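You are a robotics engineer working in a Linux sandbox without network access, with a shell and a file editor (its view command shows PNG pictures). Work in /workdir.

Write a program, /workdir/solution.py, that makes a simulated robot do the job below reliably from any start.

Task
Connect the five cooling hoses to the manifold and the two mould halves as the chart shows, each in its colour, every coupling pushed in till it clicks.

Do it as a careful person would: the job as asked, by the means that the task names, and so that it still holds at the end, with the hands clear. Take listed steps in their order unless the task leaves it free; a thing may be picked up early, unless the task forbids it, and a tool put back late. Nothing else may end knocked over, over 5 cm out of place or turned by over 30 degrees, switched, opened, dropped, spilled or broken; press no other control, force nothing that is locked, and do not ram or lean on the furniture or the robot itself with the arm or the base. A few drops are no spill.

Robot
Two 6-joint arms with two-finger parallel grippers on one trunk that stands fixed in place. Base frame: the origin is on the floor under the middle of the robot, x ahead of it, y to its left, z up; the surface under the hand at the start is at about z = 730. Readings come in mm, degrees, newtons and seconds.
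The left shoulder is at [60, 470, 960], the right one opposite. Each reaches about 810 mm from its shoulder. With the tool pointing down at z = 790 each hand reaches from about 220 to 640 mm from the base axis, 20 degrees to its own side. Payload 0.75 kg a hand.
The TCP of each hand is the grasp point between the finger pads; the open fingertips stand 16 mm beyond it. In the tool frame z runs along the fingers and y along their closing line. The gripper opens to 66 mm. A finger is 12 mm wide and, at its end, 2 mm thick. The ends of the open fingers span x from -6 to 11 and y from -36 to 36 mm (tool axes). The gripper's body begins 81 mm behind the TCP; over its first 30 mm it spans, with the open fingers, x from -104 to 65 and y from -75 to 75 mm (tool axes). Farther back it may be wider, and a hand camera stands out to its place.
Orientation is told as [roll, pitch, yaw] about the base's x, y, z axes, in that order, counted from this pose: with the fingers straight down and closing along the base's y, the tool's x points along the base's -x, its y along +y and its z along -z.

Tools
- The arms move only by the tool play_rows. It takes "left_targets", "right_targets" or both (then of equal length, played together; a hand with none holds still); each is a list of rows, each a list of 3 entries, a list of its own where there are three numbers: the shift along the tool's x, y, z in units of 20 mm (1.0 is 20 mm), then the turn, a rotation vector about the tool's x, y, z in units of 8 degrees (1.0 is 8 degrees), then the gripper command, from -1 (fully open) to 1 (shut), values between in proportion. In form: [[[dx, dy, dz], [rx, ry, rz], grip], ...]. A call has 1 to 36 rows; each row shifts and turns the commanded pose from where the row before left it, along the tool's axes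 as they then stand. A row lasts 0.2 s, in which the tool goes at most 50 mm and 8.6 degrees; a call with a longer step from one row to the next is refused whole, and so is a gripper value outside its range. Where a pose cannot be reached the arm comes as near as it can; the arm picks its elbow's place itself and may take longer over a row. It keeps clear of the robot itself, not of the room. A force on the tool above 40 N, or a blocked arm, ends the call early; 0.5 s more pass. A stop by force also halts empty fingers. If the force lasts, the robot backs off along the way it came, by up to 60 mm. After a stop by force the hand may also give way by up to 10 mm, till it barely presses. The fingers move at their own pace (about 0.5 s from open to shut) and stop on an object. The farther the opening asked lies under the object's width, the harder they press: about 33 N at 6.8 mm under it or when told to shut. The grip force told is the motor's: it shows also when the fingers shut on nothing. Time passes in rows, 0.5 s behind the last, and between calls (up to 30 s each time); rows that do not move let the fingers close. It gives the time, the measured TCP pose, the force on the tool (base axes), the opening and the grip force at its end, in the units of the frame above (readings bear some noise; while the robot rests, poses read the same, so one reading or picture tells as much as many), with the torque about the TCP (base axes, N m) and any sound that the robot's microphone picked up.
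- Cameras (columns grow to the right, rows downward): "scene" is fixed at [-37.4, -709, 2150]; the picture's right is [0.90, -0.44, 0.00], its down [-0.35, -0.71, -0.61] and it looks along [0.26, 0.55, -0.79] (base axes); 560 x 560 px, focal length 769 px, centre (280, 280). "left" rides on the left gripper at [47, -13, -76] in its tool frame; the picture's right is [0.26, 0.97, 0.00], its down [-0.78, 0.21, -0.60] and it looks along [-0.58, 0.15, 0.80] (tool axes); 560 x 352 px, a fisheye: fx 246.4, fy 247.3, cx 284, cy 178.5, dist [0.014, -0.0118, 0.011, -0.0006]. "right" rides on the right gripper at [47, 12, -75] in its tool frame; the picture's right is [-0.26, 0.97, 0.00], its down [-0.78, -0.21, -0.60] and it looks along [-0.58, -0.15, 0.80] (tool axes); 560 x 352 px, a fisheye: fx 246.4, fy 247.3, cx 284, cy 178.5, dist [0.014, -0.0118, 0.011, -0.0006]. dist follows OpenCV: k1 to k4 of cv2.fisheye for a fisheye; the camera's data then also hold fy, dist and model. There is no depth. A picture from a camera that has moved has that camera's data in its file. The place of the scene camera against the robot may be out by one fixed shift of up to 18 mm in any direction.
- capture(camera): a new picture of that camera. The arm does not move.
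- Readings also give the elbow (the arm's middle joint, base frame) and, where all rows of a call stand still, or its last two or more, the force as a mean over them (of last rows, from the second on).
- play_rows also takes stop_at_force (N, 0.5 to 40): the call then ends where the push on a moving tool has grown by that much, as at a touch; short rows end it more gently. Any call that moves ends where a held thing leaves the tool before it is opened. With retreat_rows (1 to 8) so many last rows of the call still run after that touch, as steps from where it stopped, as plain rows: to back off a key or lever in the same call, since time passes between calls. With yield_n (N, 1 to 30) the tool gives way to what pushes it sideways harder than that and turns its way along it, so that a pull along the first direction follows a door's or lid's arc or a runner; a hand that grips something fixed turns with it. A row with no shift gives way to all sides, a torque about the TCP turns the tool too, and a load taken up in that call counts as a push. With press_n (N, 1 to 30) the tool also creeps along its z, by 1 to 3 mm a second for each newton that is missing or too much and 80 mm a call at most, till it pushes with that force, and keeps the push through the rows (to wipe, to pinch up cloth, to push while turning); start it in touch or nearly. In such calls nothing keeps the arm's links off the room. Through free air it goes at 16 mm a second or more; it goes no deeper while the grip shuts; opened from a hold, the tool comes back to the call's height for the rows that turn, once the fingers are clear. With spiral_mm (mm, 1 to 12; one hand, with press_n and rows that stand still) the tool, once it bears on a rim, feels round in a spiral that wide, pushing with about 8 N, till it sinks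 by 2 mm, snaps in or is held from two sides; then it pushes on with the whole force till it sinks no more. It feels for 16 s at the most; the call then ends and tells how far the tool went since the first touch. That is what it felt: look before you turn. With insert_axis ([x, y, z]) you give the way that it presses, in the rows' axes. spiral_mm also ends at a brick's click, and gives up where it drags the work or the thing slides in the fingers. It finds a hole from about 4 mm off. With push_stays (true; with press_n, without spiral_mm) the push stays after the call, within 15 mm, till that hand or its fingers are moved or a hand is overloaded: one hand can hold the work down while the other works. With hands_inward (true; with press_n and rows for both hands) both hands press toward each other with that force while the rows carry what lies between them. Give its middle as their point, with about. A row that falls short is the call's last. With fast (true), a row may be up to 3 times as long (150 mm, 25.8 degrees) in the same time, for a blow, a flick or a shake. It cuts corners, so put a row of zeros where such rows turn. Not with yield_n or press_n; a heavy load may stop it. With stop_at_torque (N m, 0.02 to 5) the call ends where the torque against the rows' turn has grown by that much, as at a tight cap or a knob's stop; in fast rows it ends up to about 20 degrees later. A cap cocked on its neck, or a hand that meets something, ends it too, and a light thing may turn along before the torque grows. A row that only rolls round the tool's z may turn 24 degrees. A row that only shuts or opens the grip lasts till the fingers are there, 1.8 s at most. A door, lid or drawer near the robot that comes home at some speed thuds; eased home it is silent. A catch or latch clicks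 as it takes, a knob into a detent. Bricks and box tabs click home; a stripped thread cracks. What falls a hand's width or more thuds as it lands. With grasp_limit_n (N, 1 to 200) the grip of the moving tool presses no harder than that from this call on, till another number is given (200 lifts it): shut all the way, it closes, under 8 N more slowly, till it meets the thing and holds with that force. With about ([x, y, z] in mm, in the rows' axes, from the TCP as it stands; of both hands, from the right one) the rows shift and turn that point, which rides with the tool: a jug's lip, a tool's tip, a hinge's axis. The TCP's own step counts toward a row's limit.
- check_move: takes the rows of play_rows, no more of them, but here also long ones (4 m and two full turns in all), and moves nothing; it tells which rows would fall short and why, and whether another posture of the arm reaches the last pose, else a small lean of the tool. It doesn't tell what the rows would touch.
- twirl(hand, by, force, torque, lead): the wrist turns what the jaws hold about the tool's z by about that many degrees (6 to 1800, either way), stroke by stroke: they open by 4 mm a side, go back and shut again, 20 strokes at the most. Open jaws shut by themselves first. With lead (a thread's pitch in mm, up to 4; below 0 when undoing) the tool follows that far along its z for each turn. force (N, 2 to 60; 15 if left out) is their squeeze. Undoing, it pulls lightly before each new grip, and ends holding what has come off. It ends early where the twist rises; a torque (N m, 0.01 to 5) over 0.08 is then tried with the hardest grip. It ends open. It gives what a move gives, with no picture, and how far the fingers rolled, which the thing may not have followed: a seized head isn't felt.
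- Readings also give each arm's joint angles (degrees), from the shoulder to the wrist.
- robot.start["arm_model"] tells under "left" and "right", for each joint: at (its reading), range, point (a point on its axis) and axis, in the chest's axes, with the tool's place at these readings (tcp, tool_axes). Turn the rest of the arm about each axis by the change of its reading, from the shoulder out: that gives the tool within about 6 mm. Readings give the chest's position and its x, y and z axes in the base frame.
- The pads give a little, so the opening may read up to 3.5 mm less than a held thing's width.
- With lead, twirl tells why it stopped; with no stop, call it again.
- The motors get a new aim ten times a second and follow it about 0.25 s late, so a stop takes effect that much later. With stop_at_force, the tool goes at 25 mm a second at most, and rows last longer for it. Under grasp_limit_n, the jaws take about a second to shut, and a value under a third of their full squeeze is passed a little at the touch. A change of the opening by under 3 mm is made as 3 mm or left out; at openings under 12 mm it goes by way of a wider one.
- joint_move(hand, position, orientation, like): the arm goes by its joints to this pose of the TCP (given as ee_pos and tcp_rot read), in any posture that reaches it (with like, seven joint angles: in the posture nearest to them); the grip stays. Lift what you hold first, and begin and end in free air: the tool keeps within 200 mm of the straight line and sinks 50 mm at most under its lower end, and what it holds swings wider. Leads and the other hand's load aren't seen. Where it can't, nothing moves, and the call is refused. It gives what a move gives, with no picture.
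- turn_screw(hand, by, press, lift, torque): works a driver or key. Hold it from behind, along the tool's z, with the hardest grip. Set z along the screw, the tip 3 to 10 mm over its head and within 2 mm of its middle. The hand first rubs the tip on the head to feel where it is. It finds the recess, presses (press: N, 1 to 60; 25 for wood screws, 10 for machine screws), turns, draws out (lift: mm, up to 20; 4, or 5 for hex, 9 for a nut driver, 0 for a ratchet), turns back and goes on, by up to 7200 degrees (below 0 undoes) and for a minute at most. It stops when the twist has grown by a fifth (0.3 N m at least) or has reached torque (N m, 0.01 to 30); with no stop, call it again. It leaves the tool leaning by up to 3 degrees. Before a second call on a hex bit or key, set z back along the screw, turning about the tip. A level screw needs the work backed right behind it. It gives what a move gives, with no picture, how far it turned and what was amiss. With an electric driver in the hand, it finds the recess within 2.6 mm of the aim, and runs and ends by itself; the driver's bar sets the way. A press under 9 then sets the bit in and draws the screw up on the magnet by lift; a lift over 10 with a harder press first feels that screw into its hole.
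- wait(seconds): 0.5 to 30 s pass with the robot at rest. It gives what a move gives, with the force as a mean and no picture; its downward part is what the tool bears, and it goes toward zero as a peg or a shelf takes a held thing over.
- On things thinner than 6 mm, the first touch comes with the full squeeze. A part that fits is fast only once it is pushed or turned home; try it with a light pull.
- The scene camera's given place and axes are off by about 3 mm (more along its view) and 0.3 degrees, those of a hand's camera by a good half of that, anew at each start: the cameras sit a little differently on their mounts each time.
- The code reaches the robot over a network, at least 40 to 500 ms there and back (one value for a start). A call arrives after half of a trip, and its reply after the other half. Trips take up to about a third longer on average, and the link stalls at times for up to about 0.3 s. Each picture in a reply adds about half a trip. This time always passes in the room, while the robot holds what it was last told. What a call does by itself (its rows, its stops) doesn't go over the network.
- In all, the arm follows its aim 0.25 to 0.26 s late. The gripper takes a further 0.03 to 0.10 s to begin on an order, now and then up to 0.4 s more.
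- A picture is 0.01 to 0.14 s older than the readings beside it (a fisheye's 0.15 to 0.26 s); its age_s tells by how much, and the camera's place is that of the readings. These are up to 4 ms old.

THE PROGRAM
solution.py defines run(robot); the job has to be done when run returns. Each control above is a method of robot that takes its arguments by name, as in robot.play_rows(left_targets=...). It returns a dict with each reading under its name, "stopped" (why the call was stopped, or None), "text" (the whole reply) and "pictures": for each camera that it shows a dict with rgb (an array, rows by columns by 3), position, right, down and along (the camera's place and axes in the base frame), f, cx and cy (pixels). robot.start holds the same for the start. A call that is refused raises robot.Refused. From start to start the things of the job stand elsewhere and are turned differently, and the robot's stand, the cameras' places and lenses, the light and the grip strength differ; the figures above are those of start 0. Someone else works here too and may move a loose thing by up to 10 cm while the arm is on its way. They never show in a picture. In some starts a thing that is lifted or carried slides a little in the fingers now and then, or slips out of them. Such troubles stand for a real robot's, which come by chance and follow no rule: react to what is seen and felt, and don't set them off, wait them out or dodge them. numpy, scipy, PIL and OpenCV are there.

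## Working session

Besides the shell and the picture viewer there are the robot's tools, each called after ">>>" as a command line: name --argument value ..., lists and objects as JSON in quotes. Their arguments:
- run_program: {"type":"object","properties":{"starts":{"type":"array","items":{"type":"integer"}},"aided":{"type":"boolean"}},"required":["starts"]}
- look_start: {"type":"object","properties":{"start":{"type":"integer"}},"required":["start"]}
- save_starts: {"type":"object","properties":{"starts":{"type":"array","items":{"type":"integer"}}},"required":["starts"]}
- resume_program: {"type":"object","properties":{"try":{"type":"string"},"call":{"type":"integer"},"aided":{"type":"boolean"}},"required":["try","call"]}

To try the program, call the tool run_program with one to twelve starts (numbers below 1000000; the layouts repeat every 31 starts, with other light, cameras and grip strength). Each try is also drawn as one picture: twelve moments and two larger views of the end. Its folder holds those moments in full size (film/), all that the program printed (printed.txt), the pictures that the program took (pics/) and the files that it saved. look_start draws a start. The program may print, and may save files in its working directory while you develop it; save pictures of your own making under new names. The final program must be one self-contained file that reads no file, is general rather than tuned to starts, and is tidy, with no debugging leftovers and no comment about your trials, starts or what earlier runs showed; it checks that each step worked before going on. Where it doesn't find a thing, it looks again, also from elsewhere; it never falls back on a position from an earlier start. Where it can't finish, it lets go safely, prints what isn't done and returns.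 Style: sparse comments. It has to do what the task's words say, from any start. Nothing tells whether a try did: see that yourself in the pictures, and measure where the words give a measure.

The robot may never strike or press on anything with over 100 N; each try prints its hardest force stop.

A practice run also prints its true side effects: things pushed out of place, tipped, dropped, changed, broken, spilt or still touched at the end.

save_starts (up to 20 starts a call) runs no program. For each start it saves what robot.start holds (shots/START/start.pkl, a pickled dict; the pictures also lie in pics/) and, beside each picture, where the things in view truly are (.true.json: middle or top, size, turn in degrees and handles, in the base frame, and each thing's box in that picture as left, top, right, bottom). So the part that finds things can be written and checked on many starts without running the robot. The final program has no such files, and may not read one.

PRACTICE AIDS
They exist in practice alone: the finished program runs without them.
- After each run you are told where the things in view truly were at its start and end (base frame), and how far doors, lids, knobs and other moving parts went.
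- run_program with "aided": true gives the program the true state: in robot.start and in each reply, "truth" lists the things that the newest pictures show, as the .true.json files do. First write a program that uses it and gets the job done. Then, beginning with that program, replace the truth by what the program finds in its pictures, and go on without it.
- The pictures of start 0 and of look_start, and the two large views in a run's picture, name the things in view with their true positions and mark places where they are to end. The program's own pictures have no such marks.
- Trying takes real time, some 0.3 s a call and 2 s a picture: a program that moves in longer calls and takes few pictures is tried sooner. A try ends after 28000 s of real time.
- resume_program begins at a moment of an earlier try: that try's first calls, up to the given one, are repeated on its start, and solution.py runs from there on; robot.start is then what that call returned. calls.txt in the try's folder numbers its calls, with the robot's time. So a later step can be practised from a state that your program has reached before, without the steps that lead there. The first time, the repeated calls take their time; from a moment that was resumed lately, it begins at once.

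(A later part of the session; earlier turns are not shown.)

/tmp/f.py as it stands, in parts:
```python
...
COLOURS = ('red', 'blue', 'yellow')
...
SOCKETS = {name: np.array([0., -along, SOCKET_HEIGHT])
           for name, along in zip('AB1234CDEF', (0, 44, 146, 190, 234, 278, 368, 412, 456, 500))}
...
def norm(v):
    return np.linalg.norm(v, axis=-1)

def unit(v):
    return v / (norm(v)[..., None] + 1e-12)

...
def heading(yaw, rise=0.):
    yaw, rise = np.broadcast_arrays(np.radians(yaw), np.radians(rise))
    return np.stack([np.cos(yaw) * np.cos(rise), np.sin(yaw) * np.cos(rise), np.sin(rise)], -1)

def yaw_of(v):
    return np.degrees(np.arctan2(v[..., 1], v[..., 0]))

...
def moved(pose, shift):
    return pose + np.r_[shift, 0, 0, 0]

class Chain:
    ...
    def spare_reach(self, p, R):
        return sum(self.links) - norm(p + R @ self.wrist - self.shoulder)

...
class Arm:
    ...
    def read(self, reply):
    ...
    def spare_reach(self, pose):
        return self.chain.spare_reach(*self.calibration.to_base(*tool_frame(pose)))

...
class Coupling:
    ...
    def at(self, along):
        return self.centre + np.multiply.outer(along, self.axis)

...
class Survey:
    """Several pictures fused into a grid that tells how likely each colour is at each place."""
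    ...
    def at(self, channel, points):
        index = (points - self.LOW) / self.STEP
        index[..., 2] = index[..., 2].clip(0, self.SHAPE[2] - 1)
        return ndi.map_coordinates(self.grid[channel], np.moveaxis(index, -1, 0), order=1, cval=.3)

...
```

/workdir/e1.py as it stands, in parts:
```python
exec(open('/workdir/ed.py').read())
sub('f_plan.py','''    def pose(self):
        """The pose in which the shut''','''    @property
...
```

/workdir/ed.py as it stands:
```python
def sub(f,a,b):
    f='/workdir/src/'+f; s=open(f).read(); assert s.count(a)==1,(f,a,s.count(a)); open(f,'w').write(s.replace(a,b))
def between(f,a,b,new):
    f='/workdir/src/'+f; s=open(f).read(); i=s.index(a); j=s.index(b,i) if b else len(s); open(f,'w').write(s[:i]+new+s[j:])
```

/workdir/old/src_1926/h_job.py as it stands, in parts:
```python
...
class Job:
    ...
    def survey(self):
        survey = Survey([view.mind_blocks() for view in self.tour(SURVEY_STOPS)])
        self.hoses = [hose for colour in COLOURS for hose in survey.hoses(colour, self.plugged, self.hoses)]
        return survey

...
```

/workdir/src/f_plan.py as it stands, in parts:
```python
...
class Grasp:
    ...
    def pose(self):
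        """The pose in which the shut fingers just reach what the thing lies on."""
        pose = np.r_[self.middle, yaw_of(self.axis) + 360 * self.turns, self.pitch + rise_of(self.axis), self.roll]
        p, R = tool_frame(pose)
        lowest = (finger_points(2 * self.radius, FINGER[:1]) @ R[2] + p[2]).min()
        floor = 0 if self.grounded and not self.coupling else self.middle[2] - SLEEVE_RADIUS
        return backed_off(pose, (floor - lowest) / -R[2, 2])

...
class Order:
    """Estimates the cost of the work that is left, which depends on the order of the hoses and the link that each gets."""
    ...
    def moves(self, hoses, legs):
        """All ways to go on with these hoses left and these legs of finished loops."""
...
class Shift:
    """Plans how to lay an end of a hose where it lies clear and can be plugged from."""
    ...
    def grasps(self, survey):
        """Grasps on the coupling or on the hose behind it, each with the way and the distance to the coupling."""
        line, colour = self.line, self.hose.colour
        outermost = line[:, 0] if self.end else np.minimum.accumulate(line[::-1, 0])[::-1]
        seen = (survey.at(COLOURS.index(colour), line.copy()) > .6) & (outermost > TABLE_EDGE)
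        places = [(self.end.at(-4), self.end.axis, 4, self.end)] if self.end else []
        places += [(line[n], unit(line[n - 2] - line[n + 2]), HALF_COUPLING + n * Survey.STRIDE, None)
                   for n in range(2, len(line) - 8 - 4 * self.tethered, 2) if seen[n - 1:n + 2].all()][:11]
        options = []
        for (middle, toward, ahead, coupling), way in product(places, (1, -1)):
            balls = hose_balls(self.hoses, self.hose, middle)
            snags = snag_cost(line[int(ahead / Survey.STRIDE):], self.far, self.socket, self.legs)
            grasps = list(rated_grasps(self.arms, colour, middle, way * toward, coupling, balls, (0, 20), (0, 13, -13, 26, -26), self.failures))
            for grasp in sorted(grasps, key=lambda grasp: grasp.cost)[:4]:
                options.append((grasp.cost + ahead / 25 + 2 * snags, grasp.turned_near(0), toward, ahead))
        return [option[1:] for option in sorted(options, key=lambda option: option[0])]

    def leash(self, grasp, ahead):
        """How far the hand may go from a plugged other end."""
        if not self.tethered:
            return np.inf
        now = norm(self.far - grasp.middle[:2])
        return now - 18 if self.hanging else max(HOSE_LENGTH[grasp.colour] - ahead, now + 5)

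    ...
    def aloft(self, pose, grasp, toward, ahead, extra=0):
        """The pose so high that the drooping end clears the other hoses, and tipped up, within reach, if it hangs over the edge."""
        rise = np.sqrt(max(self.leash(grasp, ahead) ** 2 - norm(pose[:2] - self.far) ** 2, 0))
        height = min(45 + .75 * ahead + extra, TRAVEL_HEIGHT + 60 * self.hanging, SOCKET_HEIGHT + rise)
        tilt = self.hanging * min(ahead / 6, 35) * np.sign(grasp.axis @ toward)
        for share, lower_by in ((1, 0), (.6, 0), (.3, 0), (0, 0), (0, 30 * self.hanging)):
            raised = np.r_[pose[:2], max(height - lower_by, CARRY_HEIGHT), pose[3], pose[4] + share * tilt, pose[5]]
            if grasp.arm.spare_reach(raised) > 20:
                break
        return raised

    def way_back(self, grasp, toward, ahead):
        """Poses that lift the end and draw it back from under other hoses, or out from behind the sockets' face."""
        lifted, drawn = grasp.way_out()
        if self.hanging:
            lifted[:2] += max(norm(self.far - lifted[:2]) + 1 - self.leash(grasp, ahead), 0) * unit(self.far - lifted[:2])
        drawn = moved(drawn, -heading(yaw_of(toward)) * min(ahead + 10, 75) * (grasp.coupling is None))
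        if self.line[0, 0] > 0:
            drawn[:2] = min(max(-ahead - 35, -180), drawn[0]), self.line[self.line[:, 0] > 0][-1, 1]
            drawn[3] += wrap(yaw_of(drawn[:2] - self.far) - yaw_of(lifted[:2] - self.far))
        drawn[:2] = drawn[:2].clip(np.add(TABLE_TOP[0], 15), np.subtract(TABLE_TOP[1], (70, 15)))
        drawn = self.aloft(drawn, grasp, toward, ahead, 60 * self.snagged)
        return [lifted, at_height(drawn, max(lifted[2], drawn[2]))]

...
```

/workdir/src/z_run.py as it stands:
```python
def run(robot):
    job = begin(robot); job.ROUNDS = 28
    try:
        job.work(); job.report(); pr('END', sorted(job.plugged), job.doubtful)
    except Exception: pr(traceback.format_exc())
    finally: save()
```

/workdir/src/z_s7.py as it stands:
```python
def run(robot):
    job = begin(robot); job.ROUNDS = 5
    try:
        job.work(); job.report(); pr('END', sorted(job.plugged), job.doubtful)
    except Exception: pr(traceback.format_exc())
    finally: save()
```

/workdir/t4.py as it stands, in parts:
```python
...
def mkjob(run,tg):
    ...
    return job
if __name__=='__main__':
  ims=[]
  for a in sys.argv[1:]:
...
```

```bash
cd /workdir; cp old/final_1220.py solution.py; grep -vE '^\S+ +(down|margins|seated|push|seats)' runs/049_start118/out.txt | cut -c1-240; python3 - <<'P'
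import cv2,glob,numpy as np
fs=sorted(glob.glob('/workdir/runs/049_start118/top*.png'))
ims=[cv2.resize(cv2.imread(f),None,fx=.6,fy=.6) for f in fs]
while len(ims)%3: ims.append(ims[0]*0)
cv2.imwrite('/workdir/v/a.png',np.vstack([np.hstack(ims[i:i+3]) for i in range(0,len(ims),3)]))
P
```

```text
477 survey 1 cpu 7
477    blue True C 0 m1.00 [-351.  -203.9    4. ]
477   option blue 1 2 -223 snags 0.0 cover 0.0 sequel 0.0 None
477 SHIFT blue 2 left False [-213.7 -366.3   23.3   -5.    18.     0. ] 22.0 by [-155.9 -371.4  151.6   -5.     0.     0. ] [-123.  -295.7  159.   -65.   -10.5    0. ] [ -90. -220.   85.  -65.  -21.    0.] to [ -90. -220.   30.  -65.] cpu 8
480 hover hose [ 0.  0. -0.] 0.86
482 hover hose [ 0.   0.5 -0. ] 0.85
490 shut 6.2 [ 1.8 -0.3 -1.7 -0.1  0.2  0.1] [-2.2  7.5  2.7]
491 carry 0 [-8.9 -1.9 -6.6] [-2.8  1.4 -3.1] 6.2
492 carry 1 [ 3.4 -0.5  5.4] [-7.7 10.1 -2. ] 6.2
493 carry 2 [ 0.2 -0.3 -2.8] [ 5.5 -9.1 -1.5] 6.2
494 carry 3 [-2.5 -4.1  5.4] [ 0.  -3.1  2.2] 6.2
495 carry 4 [-1.6  0.7 -3.1] [ 5.1 -7.  -2.2] 6.2
510 survey 2 cpu 14
510    blue True C 0 m1.00 [-311.8 -178.1   87.9]
510   option blue 1 2 -214 snags 0.0 cover 0.0 sequel 0.0 None
510 SHIFT blue 2 left False [-208.6 -326.3   28.6  -16.3   14.     0. ] 22.0 by [-149.4 -343.6  155.8  -16.3  -10.5    0. ] [-119.7 -281.8  151.3  -61.3  -10.5    0. ] [ -90.  -220.    85.   -61.3  -21.     0. ] to [ -90.  -220.    30.   -6
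513 hover hose [-0.3 -1.   0. ] 0.87
515 hover hose [ 0.  0. -0.] 0.84
524 shut 6.2 [ 1.1 -1.9 -3.3 -0.1  0.4 -0.2] [-0.3  0.1  1.9]
525 carry 0 [-7.1 -1.4 -5.9] [-1.9  1.6 -3.5] 6.2
526 carry 1 [ 1.3 -0.3  5.6] [-8.6 11.1 -1.4] 6.2
527 carry 2 [-1.7 -1.6 -3.9] [  7.7 -10.1  -1.5] 6.2
528 carry 3 [-0.4 -3.8  4.9] [-6.8  4.7  0.6] 6.2
529 carry 4 [-1.8 -0.1 -3.4] [ 4.8 -6.8 -2.8] 6.2
553 survey 3 cpu 21
553    blue True C 0 m1.00 [-306.1 -434.7   99.9]
553   option blue 1 2 -214 snags 0.0 cover 0.0 sequel 0.0 None
553 SHIFT blue 2 left False [-190.  -332.1   35.2  -17.5   10.     0. ] 22.0 by [-127.6 -351.8  151.   -17.5    0.     0. ] [-101.3 -293.4  145.2  -62.5  -10.5    0. ] [ -75.  -235.    85.   -62.5  -21.     0. ] to [ -75.  -235.    30.   -6
556 hover hose [-0.6 -1.9  0. ] 0.85
558 hover hose [ 0.  0. -0.] 0.84
567 shut 6.0 [ 1.5 -0.3 -3.9 -0.1  0.1  0.1] [-0.1 -1.3  1. ]
568 carry 0 [-7.  -1.5 -6. ] [-2.   0.4 -4.2] 6.0
569 carry 1 [0.4 0.3 4. ] [-9.   9.7 -2.3] 6.0
570 carry 2 [ 1.1 -2.1  0.6] [-8.5  9.8 -1.4] 6.0
571 carry 3 [-1.5 -3.5  1.1] [-9.5  6.3  0.9] 6.2
572 carry 4 [-2.9 -0.1 -3. ] [ 5.6 -9.1 -3.1] 6.2
587 survey 4 cpu 40
587    blue True C 0 m1.00 [-297.  -205.4  115.9]
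587   option blue 1 2 -209 snags 0.0 cover 0.0 sequel 0.0 None
587 SHIFT blue 2 left False [-225.4 -309.8   34.5  -20.7   22.   -13. ] 22.0 by [-170.5 -318.3  154.4  -20.7  -21.     0. ] [-137.7 -261.7  149.2  -65.7  -21.     0. ] [-105.  -205.    85.   -65.7  -35.     0. ] to [-105.  -205.    30.   -6
590 hover hose [ 0.  0. -0.] 0.84
592 hover hose [ 0.  0. -0.] 0.84
600 shut 6.4 [ 1.1 -1.7 -1.   0.1 -0.1 -0.3] [-3.6  5.2  2. ]
601 carry 0 [-5.2 -1.5 -4. ] [-1.9  0.6 -4.5] 6.4
602 carry 1 [-2.1 -3.8  5.2] [-8.8 10.9 -1.4] 6.2
603 carry 2 [-0.7 -0.1 -3. ] [  8.6 -11.3  -1.1] 6.2
604 carry 3 [-0.7 -3.7  4.7] [-9.2  9.1  0.3] 6.2
605 carry 4 [-4.2  1.4 -2.9] [ 5.  -7.6 -3.1] 6.2
621 survey 5 cpu 74
621    blue True C 0 m1.00 [-300.  -207.8  110. ]
621   option blue 1 2 -211 snags 0.0 cover 0.0 sequel 0.0 None
621 SHIFT blue 2 left False [-172.1 -337.8   43.   -15.    22.     0. ] 22.0 by [-119.5 -351.9  132.7  -15.    -1.     0. ] [ -89.8 -330.9  148.4  -75.    -1.     0. ] [ -60.  -310.   150.   -75.     9.5    0. ] to [ -60. -310.   30.  -75.]
624 hover hose [ 0.  0. -0.] 0.86
626 hover hose [ 0.  0. -0.] 0.84
634 shut 6.0 [-0.1  0.3 -2.6  0.1 -0.4 -0.2] [-1.2 -0.2  1.1]
635 carry 0 [-7.3 -1.  -5.6] [-2.   0.3 -5.7] 6.0
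636 carry 1 [ 0.7 -2.9  4.7] [-9.5 11.1 -0.6] 6.0
637 carry 2 [ 0.6  1.2 -1.8] [-2.9  1.7 -4. ] 6.0
638 carry 3 [-4.3 -0.3 -4.4] [  8.3 -10.3  -3. ] 6.2
639 carry 4 [5.3 1.5 8.5] [ 0.7 -1.7  2.3] 6.2
644 END ['1', '3', '4', 'A', 'B', 'C', 'D', 'E', 'F'] []
```

View /workdir/v/a.png

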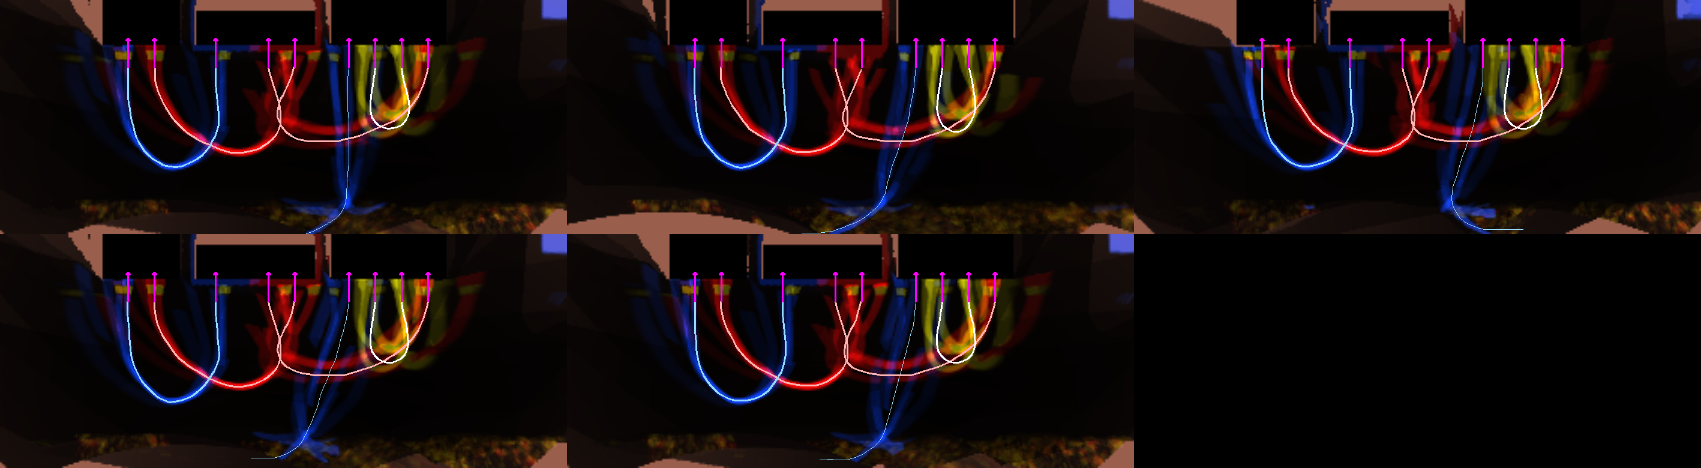

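View /workdir/runs/049_start118/film.png

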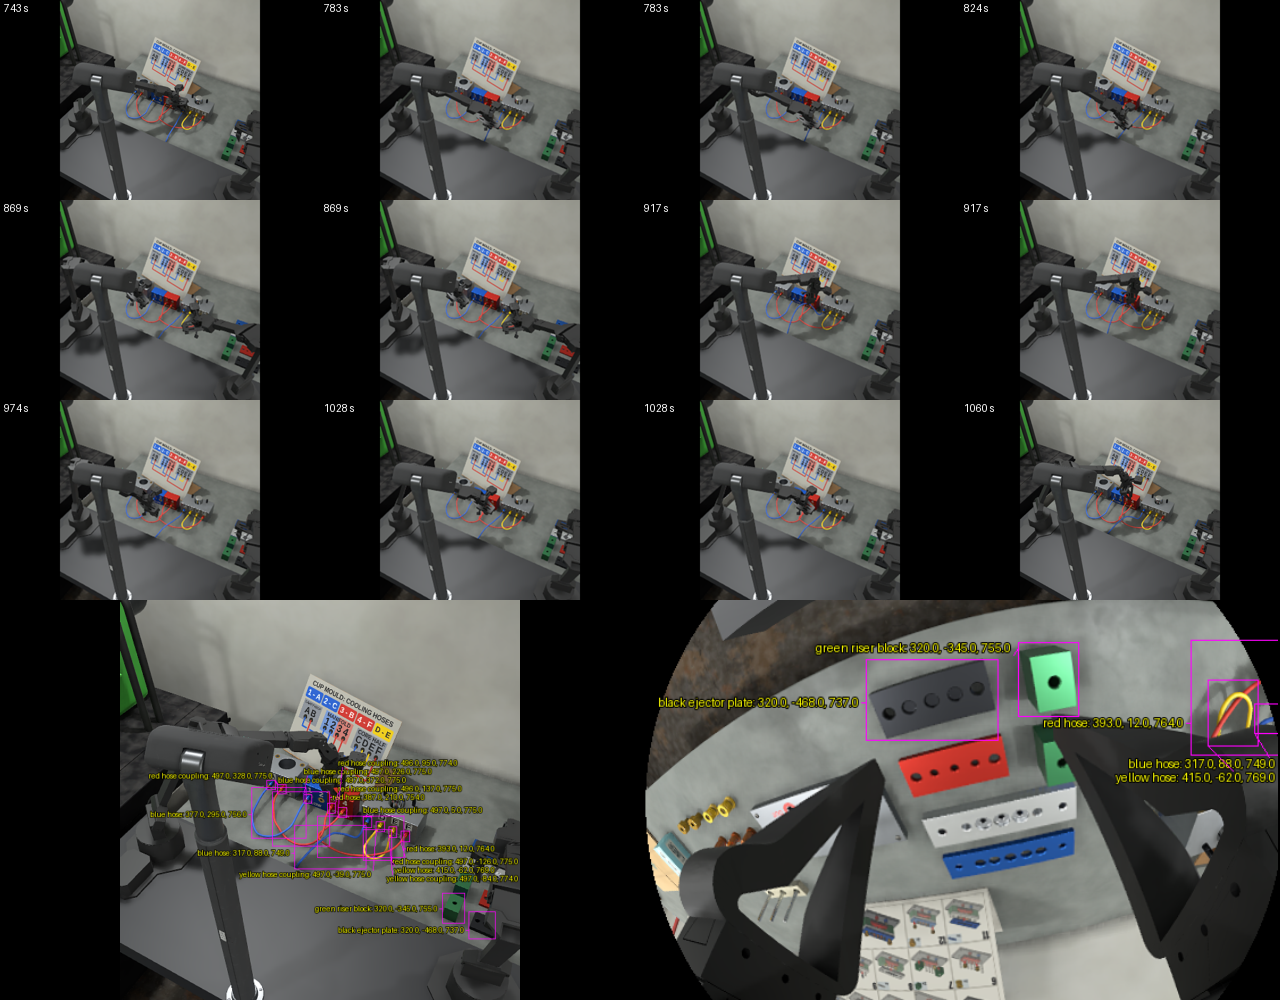

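```bash
cd /workdir; python3 - <<'P'
exec(open('/workdir/ed.py').read())
sub('f_plan.py',"""        if self.hanging:
            lifted[:2] += max(norm(self.far - lifted[:2]) + 1 - self.leash(grasp, ahead), 0) * unit(self.far - lifted[:2])
        drawn = moved(drawn, -heading(yaw_of(toward)) * min(ahead + 10, 75) * (grasp.coupling is None))
""","""        drawn = moved(drawn, -heading(yaw_of(toward)) * min(ahead + 10, 75) * (grasp.coupling is None))
        if self.hanging and self.tethered:
            lifted[:2] += max(norm(self.far - lifted[:2]) + 1 - self.leash(grasp, ahead), 0) * unit(self.far - lifted[:2])
            drawn[:2] = -85, self.far[1] + 35 * np.sign(SOCKETS[self.socket][1] - self.far[1])
""")
open('/workdir/src/z_s7.py','w').write('''
_carry, _lower, _let_go, SHOTS = carry, lower, let_go, [0]
def snap(rig):
    if SHOTS[0] < 14: SHOTS[0] += 1; rig.robot.capture(camera='scene')
def carry(rig, arm, way):
    if len(way) != 5: return _carry(rig, arm, way)
    for p in way: _carry(rig, arm, [p]); snap(rig)
def lower(rig, arm): _lower(rig, arm); snap(rig)
def let_go(rig, arm): _let_go(rig, arm); snap(rig)
'''+open('/workdir/src/z_run.py').read().replace('28','4'))
P
python3 t4.py 044_start118:10 044_start118:11 044_start118:13; PLUS=C python3 res.py 044_start118 465 src/z_s7.py >/dev/null
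```

```text
== 044_start118:10
  margins blue [36, 516]
   blue True C 0 m1.00 [-308.7 -242.8   95.1]
  option blue 1 2 -217 snags 0.0 cover 0.0 sequel 0.0 None
SHIFT blue 2 left False [-213.7 -367.2   23.3   -2.5   18.     0. ] 22.0 by [ -85.  -333.   164.1   -2.5    0.     0. ] [ -87.5 -276.5  166.6  -62.5  -10.5    0. ] [ -90.  -220.    85.   -62.5  -21.     0. ] to [ -90.  -220.    30.   -62.5] 
time 0.9
== 044_start118:11
  margins blue [36, 516]
   blue True C 0 m1.00 [-311.9 -232.6   95.8]
  option blue 1 2 -217 snags 0.0 cover 0.0 sequel 0.0 None
SHIFT blue 2 left False [-213.4 -366.3   21.8   -2.5   16.     0. ] 22.0 by [ -85.  -333.   163.8   -2.5    0.     0. ] [ -87.5 -276.5  166.1  -62.5  -10.5    0. ] [ -90.  -220.    85.   -62.5  -21.     0. ] to [ -90.  -220.    30.   -62.5] 
time 0.5
== 044_start118:13
  margins blue [38, 516]
   blue True C 0 m1.00 [-309.6 -485.7  111.1]
  option blue 1 2 -213 snags 0.0 cover 0.0 sequel 0.0 None
SHIFT blue 2 left False [-213.2 -364.7   21.8   -3.8   16.     0. ] 22.0 by [ -85.  -333.   163.6   -3.8    0.     0. ] [ -87.5 -276.5  166.   -63.8  -10.5    0. ] [ -90.  -220.    85.   -63.8  -21.     0. ] to [ -90.  -220.    30.   -63.8] 
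time 0.5
```

```bash
cd /workdir; cat > t32.py <<'P'
exec(open('t4.py').read().split("if __name__=='__main__':\n  ims")[0])
for tg in ('10','13'):
  job=mkjob('044_start118',tg); order=Order(job.hoses)
  for move in order.moves(order.unfinished,order.legs):
    sh=Shift(job.rig.arms,job.hoses,order.legs,move,[])
    s=job.survey.at(COLOURS.index('blue'),sh.line.copy())
    for n,(p,v) in enumerate(zip(sh.line,s)):
        if 8<n<30: print(n,p,'%.2f'%v)
    for g,toward,ahead in sh.grasps(job.survey)[:8]: print(g.arm.side,g.pose(),ahead,'%.1f'%g.cost)
l=job.rig.arms[0]
for x in (-85,-65,-50):
  for y in (-333,-310,-290):
    print(x,y,[[round(l.spare_reach(np.array([x,y,z,-30,p,0.]))) for p in (-20,0,18)] for z in (165,180,195)])
print(Survey.STRIDE)
P
python3 t32.py
```

```text
  margins blue [36, 516]
   blue True C 0 m1.00 [-308.7 -242.8   95.1]
9 [-311.2 -293.1   21.4] 0.61
10 [-309.8 -301.1   15.5] 0.87
11 [-307.5 -309.6   10.8] 0.83
12 [-304.3 -318.5    7.4] 0.60
13 [-299.3 -326.4    4. ] 0.47
14 [-294.  -334.9    4. ] 0.47
15 [-288.  -342.9    4. ] 0.48
16 [-282.  -350.9    4. ] 0.44
17 [-274.4 -357.4    4. ] 0.62
18 [-265.7 -362.3    4. ] 0.94
19 [-257.7 -364.7    4. ] 0.93
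20 [-250.2 -366.3    7.6] 0.84
21 [-241.7 -366.3   12.9] 0.88
22 [-232.6 -366.3   17. ] 0.90
23 [-223.4 -366.3   21. ] 0.93
24 [-213.9 -367.2   23.8] 0.93
25 [-204.3 -368.    26.5] 0.87
26 [-194.7 -368.    29.3] 0.92
27 [-184.8 -368.    30.7] 0.92
28 [-174.9 -368.    32.1] 0.94
29 [-165.  -368.    33.5] 0.94
left [-213.9 -367.2   22.   177.5    2.     0. ] 264.0 1.1
right [-213.9 -367.2   22.   177.5    2.     0. ] 264.0 1.1
left [-213.7 -367.2   23.3   -2.5   18.     0. ] 264.0 1.1
right [-213.7 -367.2   23.3   -2.5   18.     0. ] 264.0 1.1
left [-194.5 -368.    28.4  178.8  -12.     0. ] 284.0 1.1
right [-194.5 -368.    28.4  178.8  -12.     0. ] 284.0 1.1
left [-194.5 -368.    28.4   -1.2   12.     0. ] 284.0 1.1
right [-194.5 -368.    28.4   -1.2   12.     0. ] 284.0 1.1
  margins blue [38, 516]
   blue True C 0 m1.00 [-309.6 -485.7  111.1]
9 [-293.8 -422.1   57.9] 0.62
10 [-293.2 -416.5   49.6] 0.63
11 [-292.6 -411.    41.3] 0.64
12 [-292.1 -405.4   33. ] 0.65
13 [-292.  -399.8   24.7] 0.65
14 [-290.5 -393.3   17.3] 0.67
15 [-287.2 -386.4   10.8] 0.66
16 [-281.6 -378.9    7.4] 0.64
17 [-274.5 -372.7    4. ] 0.90
18 [-265.7 -367.9    4. ] 0.92
19 [-257.7 -365.4    4. ] 0.88
20 [-250.2 -363.8    7.5] 0.83
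21 [-241.7 -363.8   12.8] 0.87
22 [-232.6 -363.8   16.9] 0.93
23 [-223.  -363.8   19.7] 0.93
24 [-213.4 -364.6   22.4] 0.95
25 [-203.8 -365.5   25.2] 0.96
26 [-194.2 -366.3   27.9] 0.97
27 [-184.7 -367.2   30.7] 0.97
28 [-174.8 -368.    32.1] 0.97
29 [-164.9 -368.9   33.5] 0.93
left [-213.5 -364.6   20.8  176.2    4.     0. ] 264.0 1.1
left [-213.2 -364.7   21.8   -3.8   16.     0. ] 264.0 1.1
right [-213.2 -364.7   21.8   -3.8   16.     0. ] 264.0 1.1
right [-213.5 -364.6   20.8  176.2    4.     0. ] 264.0 1.2
left [-194.1 -366.3   27.2  175.   -14.     0. ] 284.0 1.1
right [-194.1 -366.3   27.2  175.   -14.     0. ] 284.0 1.1
left [-194.1 -366.3   27.2   -5.    14.     0. ] 284.0 1.1
right [-194.1 -366.3   27.2   -5.    14.     0. ] 284.0 1.1
-85 -333 [[-46, 18, 80], [-49, 14, 76], [-53, 10, 72]]
-85 -310 [[-30, 35, 98], [-33, 31, 93], [-37, 26, 89]]
-85 -290 [[-16, 49, 112], [-19, 45, 108], [-23, 40, 103]]
-65 -333 [[-59, 6, 68], [-63, 2, 64], [-66, -3, 60]]
-65 -310 [[-43, 22, 85], [-47, 18, 81], [-50, 13, 76]]
-65 -290 [[-30, 36, 100], [-33, 32, 95], [-37, 27, 90]]
-50 -333 [[-70, -4, 59], [-73, -8, 55], [-76, -12, 51]]
-50 -310 [[-54, 12, 76], [-57, 8, 72], [-61, 4, 67]]
-50 -290 [[-40, 26, 90], [-44, 21, 85], [-48, 17, 81]]
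10.0
```

```bash
cd /workdir; python3 - <<'P'
exec(open('/workdir/ed.py').read())
sub('f_plan.py',"""            drawn[:2] = -85, self.far[1] + 35 * np.sign(SOCKETS[self.socket][1] - self.far[1])
""","""            side = np.sign(SOCKETS[self.socket][1] - self.far[1])
            drawn[:2], drawn[3] = (-75, self.far[1] + 70 * side), drawn[3] - 25 * side
""")
sub('f_plan.py',"""balls, (0, 20), (0, 13, -13, 26, -26), self.failures))""","""balls, pitches, rolls, self.failures))""")
sub('f_plan.py',"""        options = []
        for (middle, toward""","""        options, pitches, rolls = [], (0, 20, -15) if self.hanging else (0, 20), (0, 13, -13, 26, -26)
        for (middle, toward""")
sub('f_plan.py',"""grasp.cost + ahead / 25 + 2 * snags""","""grasp.cost + ahead / (10 if self.hanging else 25) + 2 * snags""")
sub('f_plan.py',"""((1, 0), (.6, 0), (.3, 0), (0, 0), (0, 30 * self.hanging))""","""((1, 0), (.6, 0), (.3, 0), (0, 0), (-.3, 0), (-.5, 0), (-.5, 30 * self.hanging))""")
P
python3 t4.py 044_start118:10 044_start118:11 044_start118:13; PLUS=C python3 res.py 044_start118 465 src/z_s7.py >/dev/null
```

```text
== 044_start118:10
  margins blue [36, 516]
   blue True C 0 m1.00 [-308.7 -242.8   95.1]
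  option blue 1 2 -217 snags 0.0 cover 0.0 sequel 0.0 None
SHIFT blue 2 left False [-250.2 -366.3    7.8   -7.     6.2  -13. ] 22.0 by [ -75.  -298.   213.   -32.     2.5    0. ] [-105.  -251.5  188.   -67.   -15.     0. ] [-135.  -205.    92.1  -67.   -36.     0. ] to [-135. -205.   30.  -67.] 
time 0.6
== 044_start118:11
  margins blue [36, 516]
   blue True C 0 m1.00 [-311.9 -232.6   95.8]
  option blue 1 2 -217 snags 0.0 cover 0.0 sequel 0.0 None
SHIFT blue 2 left False [-250.8 -364.7    7.7  -14.5    4.8  -13. ] 22.0 by [ -75.  -298.   213.   -39.5    2.5    0. ] [ -97.5 -244.   186.   -74.5  -15.     0. ] [-120.  -190.    85.   -74.5  -50.     0. ] to [-120.  -190.    30.   -74.5] 
time 0.6
== 044_start118:13
  margins blue [38, 516]
   blue True C 0 m1.00 [-309.6 -485.7  111.1]
  option blue 1 2 -213 snags 0.0 cover 0.0 sequel 0.0 None
SHIFT blue 2 left False [-232.4 -363.8   15.6   -1.3    7.     0. ] 22.0 by [ -75.  -298.   205.6  -26.3    2.5    0. ] [ -90.  -251.5  170.2  -61.3  -15.     0. ] [-105.  -205.    85.   -61.3  -36.     0. ] to [-105.  -205.    30.   -61.3] 
time 0.6
```

>>> resume_program --try "044_start118" --call 465 --aided true

```text
start 118: the program ran to its end; ended at 959 s after 142 calls; force stops 0; side effects: none; picture: runs/050_start118/film.png
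truly, at the start (base frame, mm): blue hose middle [276.0, 198.0, 734.0]; blue hose coupling middle [274.0, 432.0, 738.0], turned -179.0 degrees; blue hose coupling middle [281.0, -36.0, 738.0], turned 1.0 degrees; blue hose middle [322.0, 47.0, 734.0]; blue hose coupling middle [316.0, 281.0, 738.0], turned -178.0 degrees; blue hose coupling middle [330.0, -186.0, 738.0], turned 2.0 degrees; red hose middle [372.0, 189.0, 735.0]; red hose coupling middle [389.0, 423.0, 738.0], turned 176.0 degrees; red hose coupling middle [357.0, -44.0, 738.0], turned -4.0 degrees; red hose middle [423.0, 144.0, 738.0]; red hose coupling middle [479.0, 370.0, 738.0], turned 173.0 degrees; red hose coupling middle [409.0, -88.0, 738.0], turned 3.0 degrees; yellow hose middle [447.0, 139.0, 737.0]; yellow hose coupling middle [421.0, 286.0, 738.0], turned -166.0 degrees; yellow hose coupling middle [473.0, -8.0, 738.0], turned 7.0 degrees; green riser block middle [320.0, -345.0, 755.0], turned -90.0 degrees
truly, at the end (base frame, mm): blue hose middle [377.0, 88.0, 768.0]; blue hose coupling middle [497.0, 182.0, 775.0], turned -89.0 degrees; blue hose coupling middle [497.0, 5.0, 775.0], turned 90.0 degrees; blue hose middle [377.0, 295.0, 755.0]; blue hose coupling middle [497.0, 372.0, 775.0], turned 86.0 degrees; blue hose coupling middle [497.0, 226.0, 775.0], turned -125.0 degrees; red hose middle [387.0, 211.0, 755.0]; red hose coupling middle [497.0, 328.0, 775.0], turned -87.0 degrees; red hose coupling middle [496.0, 137.0, 775.0], turned -84.0 degrees; red hose middle [394.0, 11.0, 765.0]; red hose coupling middle [497.0, 95.0, 774.0], turned -85.0 degrees; red hose coupling middle [497.0, -126.0, 775.0], turned 89.0 degrees; yellow hose middle [415.0, -60.0, 769.0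]; yellow hose coupling middle [497.0, -39.0, 775.0], turned 90.0 degrees; yellow hose coupling middle [497.0, -84.0, 774.0], turned 93.0 degrees; green riser block middle [320.0, -345.0, 755.0], turned -90.0 degrees
The blue hose clicked into socket 2.
All five hoses are connected.
```

```bash
cd /workdir; cp old/final_1220.py solution.py; grep -vE '^\S+ +(down|margins|seated|push|seats)' runs/050_start118/out.txt | cut -c1-240; python3 - <<'P'
import cv2,glob,numpy as np
fs=sorted(glob.glob('/workdir/runs/050_start118/pics/*scene.png'))
print(fs)
ims=[cv2.resize(cv2.imread(f)[200:460,120:440],None,fx=1.4,fy=1.4,interpolation=cv2.INTER_CUBIC) for f in fs][:16]
while len(ims)%4: ims.append(ims[0]*0)
cv2.imwrite('/workdir/v/a.png',np.vstack([np.hstack(ims[i:i+4]) for i in range(0,len(ims),4)]))
P
```

```text
477 survey 1 cpu 6
477    blue True C 0 m1.00 [-359.7 -207.8    4. ]
477   option blue 1 2 -224 snags 0.0 cover 0.0 sequel 0.0 None
477 SHIFT blue 2 left False [-250.5 -363.8    6.5   -5.5    4.6    0. ] 22.0 by [ -75.  -298.   213.   -30.5    2.5    0. ] [ -90.  -244.   188.9  -65.5  -15.     0. ] [-105.  -190.    93.6  -65.5  -36.     0. ] to [-105.  -190.    30.   -6
480 hover hose [-0.2 -2.   0. ] 0.86
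482 hover hose [ 0.  0. -0.] 0.85
493 shut 6.0 [ 1.9 -0.8 -4.4 -0.1  0.2 -0. ] [-1.8  4.8  3.9]
494 carry 0 [-5.3  1.3 -6.7] [-1.9  0.2 -3.7] 6.0
496 carry 0 [-3.4 -2.6  1.8] [-9.5  9.2 -5.5] 6.0
498 carry 0 [ 2.4 -2.6  3.8] [-0.9 -0.9 -1. ] 6.0
500 carry 0 [ 0.9 -0.5  2.2] [ 0.3 -0.7  2.1] 6.0
502 carry 0 [-1.9  2.  -3.3] [ 6.6 -6.8 -1.9] 6.0
520 survey 2 cpu 15
520    blue True C 0 m1.00 [-216.6  -52.6    7.2] 87 m1.06 
520   option blue 1 2 -175 snags 0.0 cover 4.6 sequel 0.0 left 4.5
520 PLUG blue 2 left [-216.8  -56.6    6.8   87.4   21.5    0. ] 21.0 cpu 16
523 hover [-216.9  -50.7    6.7] [-0.3  1.9 -0.5] 87 0 m 1.06 TRUE [-4.7  1.8 -1.8] tilt 90
525 hover [-217.2  -50.4    6.1] [-0.3  0.3 -0.5] 87 0 m 1.06 TRUE [-4.4  1.5 -1.3] tilt 90
534 shut 14.4 [ 0.3  0.1 -0.7  0.1  0.   0.1] [-1.2  0.6  4.3]
535 carry 0 [-0.6  2.  -2.4] [-1.   1.2 -4. ] 14.4
536 carry 1 [ 0.1 -0.4 -0.4] [-0.5  0.4 -4.5] 14.4
537 carry 2 [0.3 2.3 0.2] [-2.8  1.7  0.7] 14.4
538 carry 3 [-2.1  0.7  0.5] [-5.3  3.4  1.2] 14.4
540 held [-4.4  0.6 14.9] from [-3.9  0.  14.4] ang [ 0.  19.2] 20 m 1.05 ['2'] now [-53.4  -1.4 -10.8] TRUE [-4.1  1.6 -2.2] tilt 74
542 rings ['2'] [-22.8  -2.7  -1.7]
545 near [-3.8  0.1 -0.2]
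546 touch [ 1.6 -0.9 -0.7] [-6.5  3.9  0.8]
550    ** None snap
563 RESEAT C [ -14.5 -368.1   45.9] 1.4 cpu 17
566 reseat C [-13.8   1.1  -0.1] 1.0564204272227768 TRUE [-2.7  1.4 -4. ] tilt 91
573 ferrule 5.6 [-1.9 -1.2  0.  -0.4 -0.2 -0.1]
580 RESEAT F [ -14.4 -500.6   46. ] 1.3 cpu 18
583 reseat F [-14.6   0.7  -0. ] 1.0584927727964697 TRUE [-1.3  2.8 -4.2] tilt 90
590 ferrule 5.6 [-0.6 -0.1 -1.1  0.1 -0.  -0.2]
607 END ['1', '2', '3', '4', 'A', 'B', 'C', 'D', 'E', 'F'] []
['/workdir/runs/050_start118/pics/544_scene.png', '/workdir/runs/050_start118/pics/546_scene.png', '/workdir/runs/050_start118/pics/548_scene.png', '/workdir/runs/050_start118/pics/550_scene.png', '/workdir/runs/050_start118/pics/552_scene.png', '/workdir/runs/050_start118/pics/554_scene.png', '/workdir/runs/050_start118/pics/557_scene.png', '/workdir/runs/050_start118/pics/604_scene.png', '/workdir/runs/050_start118/pics/630_scene.png', '/workdir/runs/050_start118/pics/647_scene.png']
```

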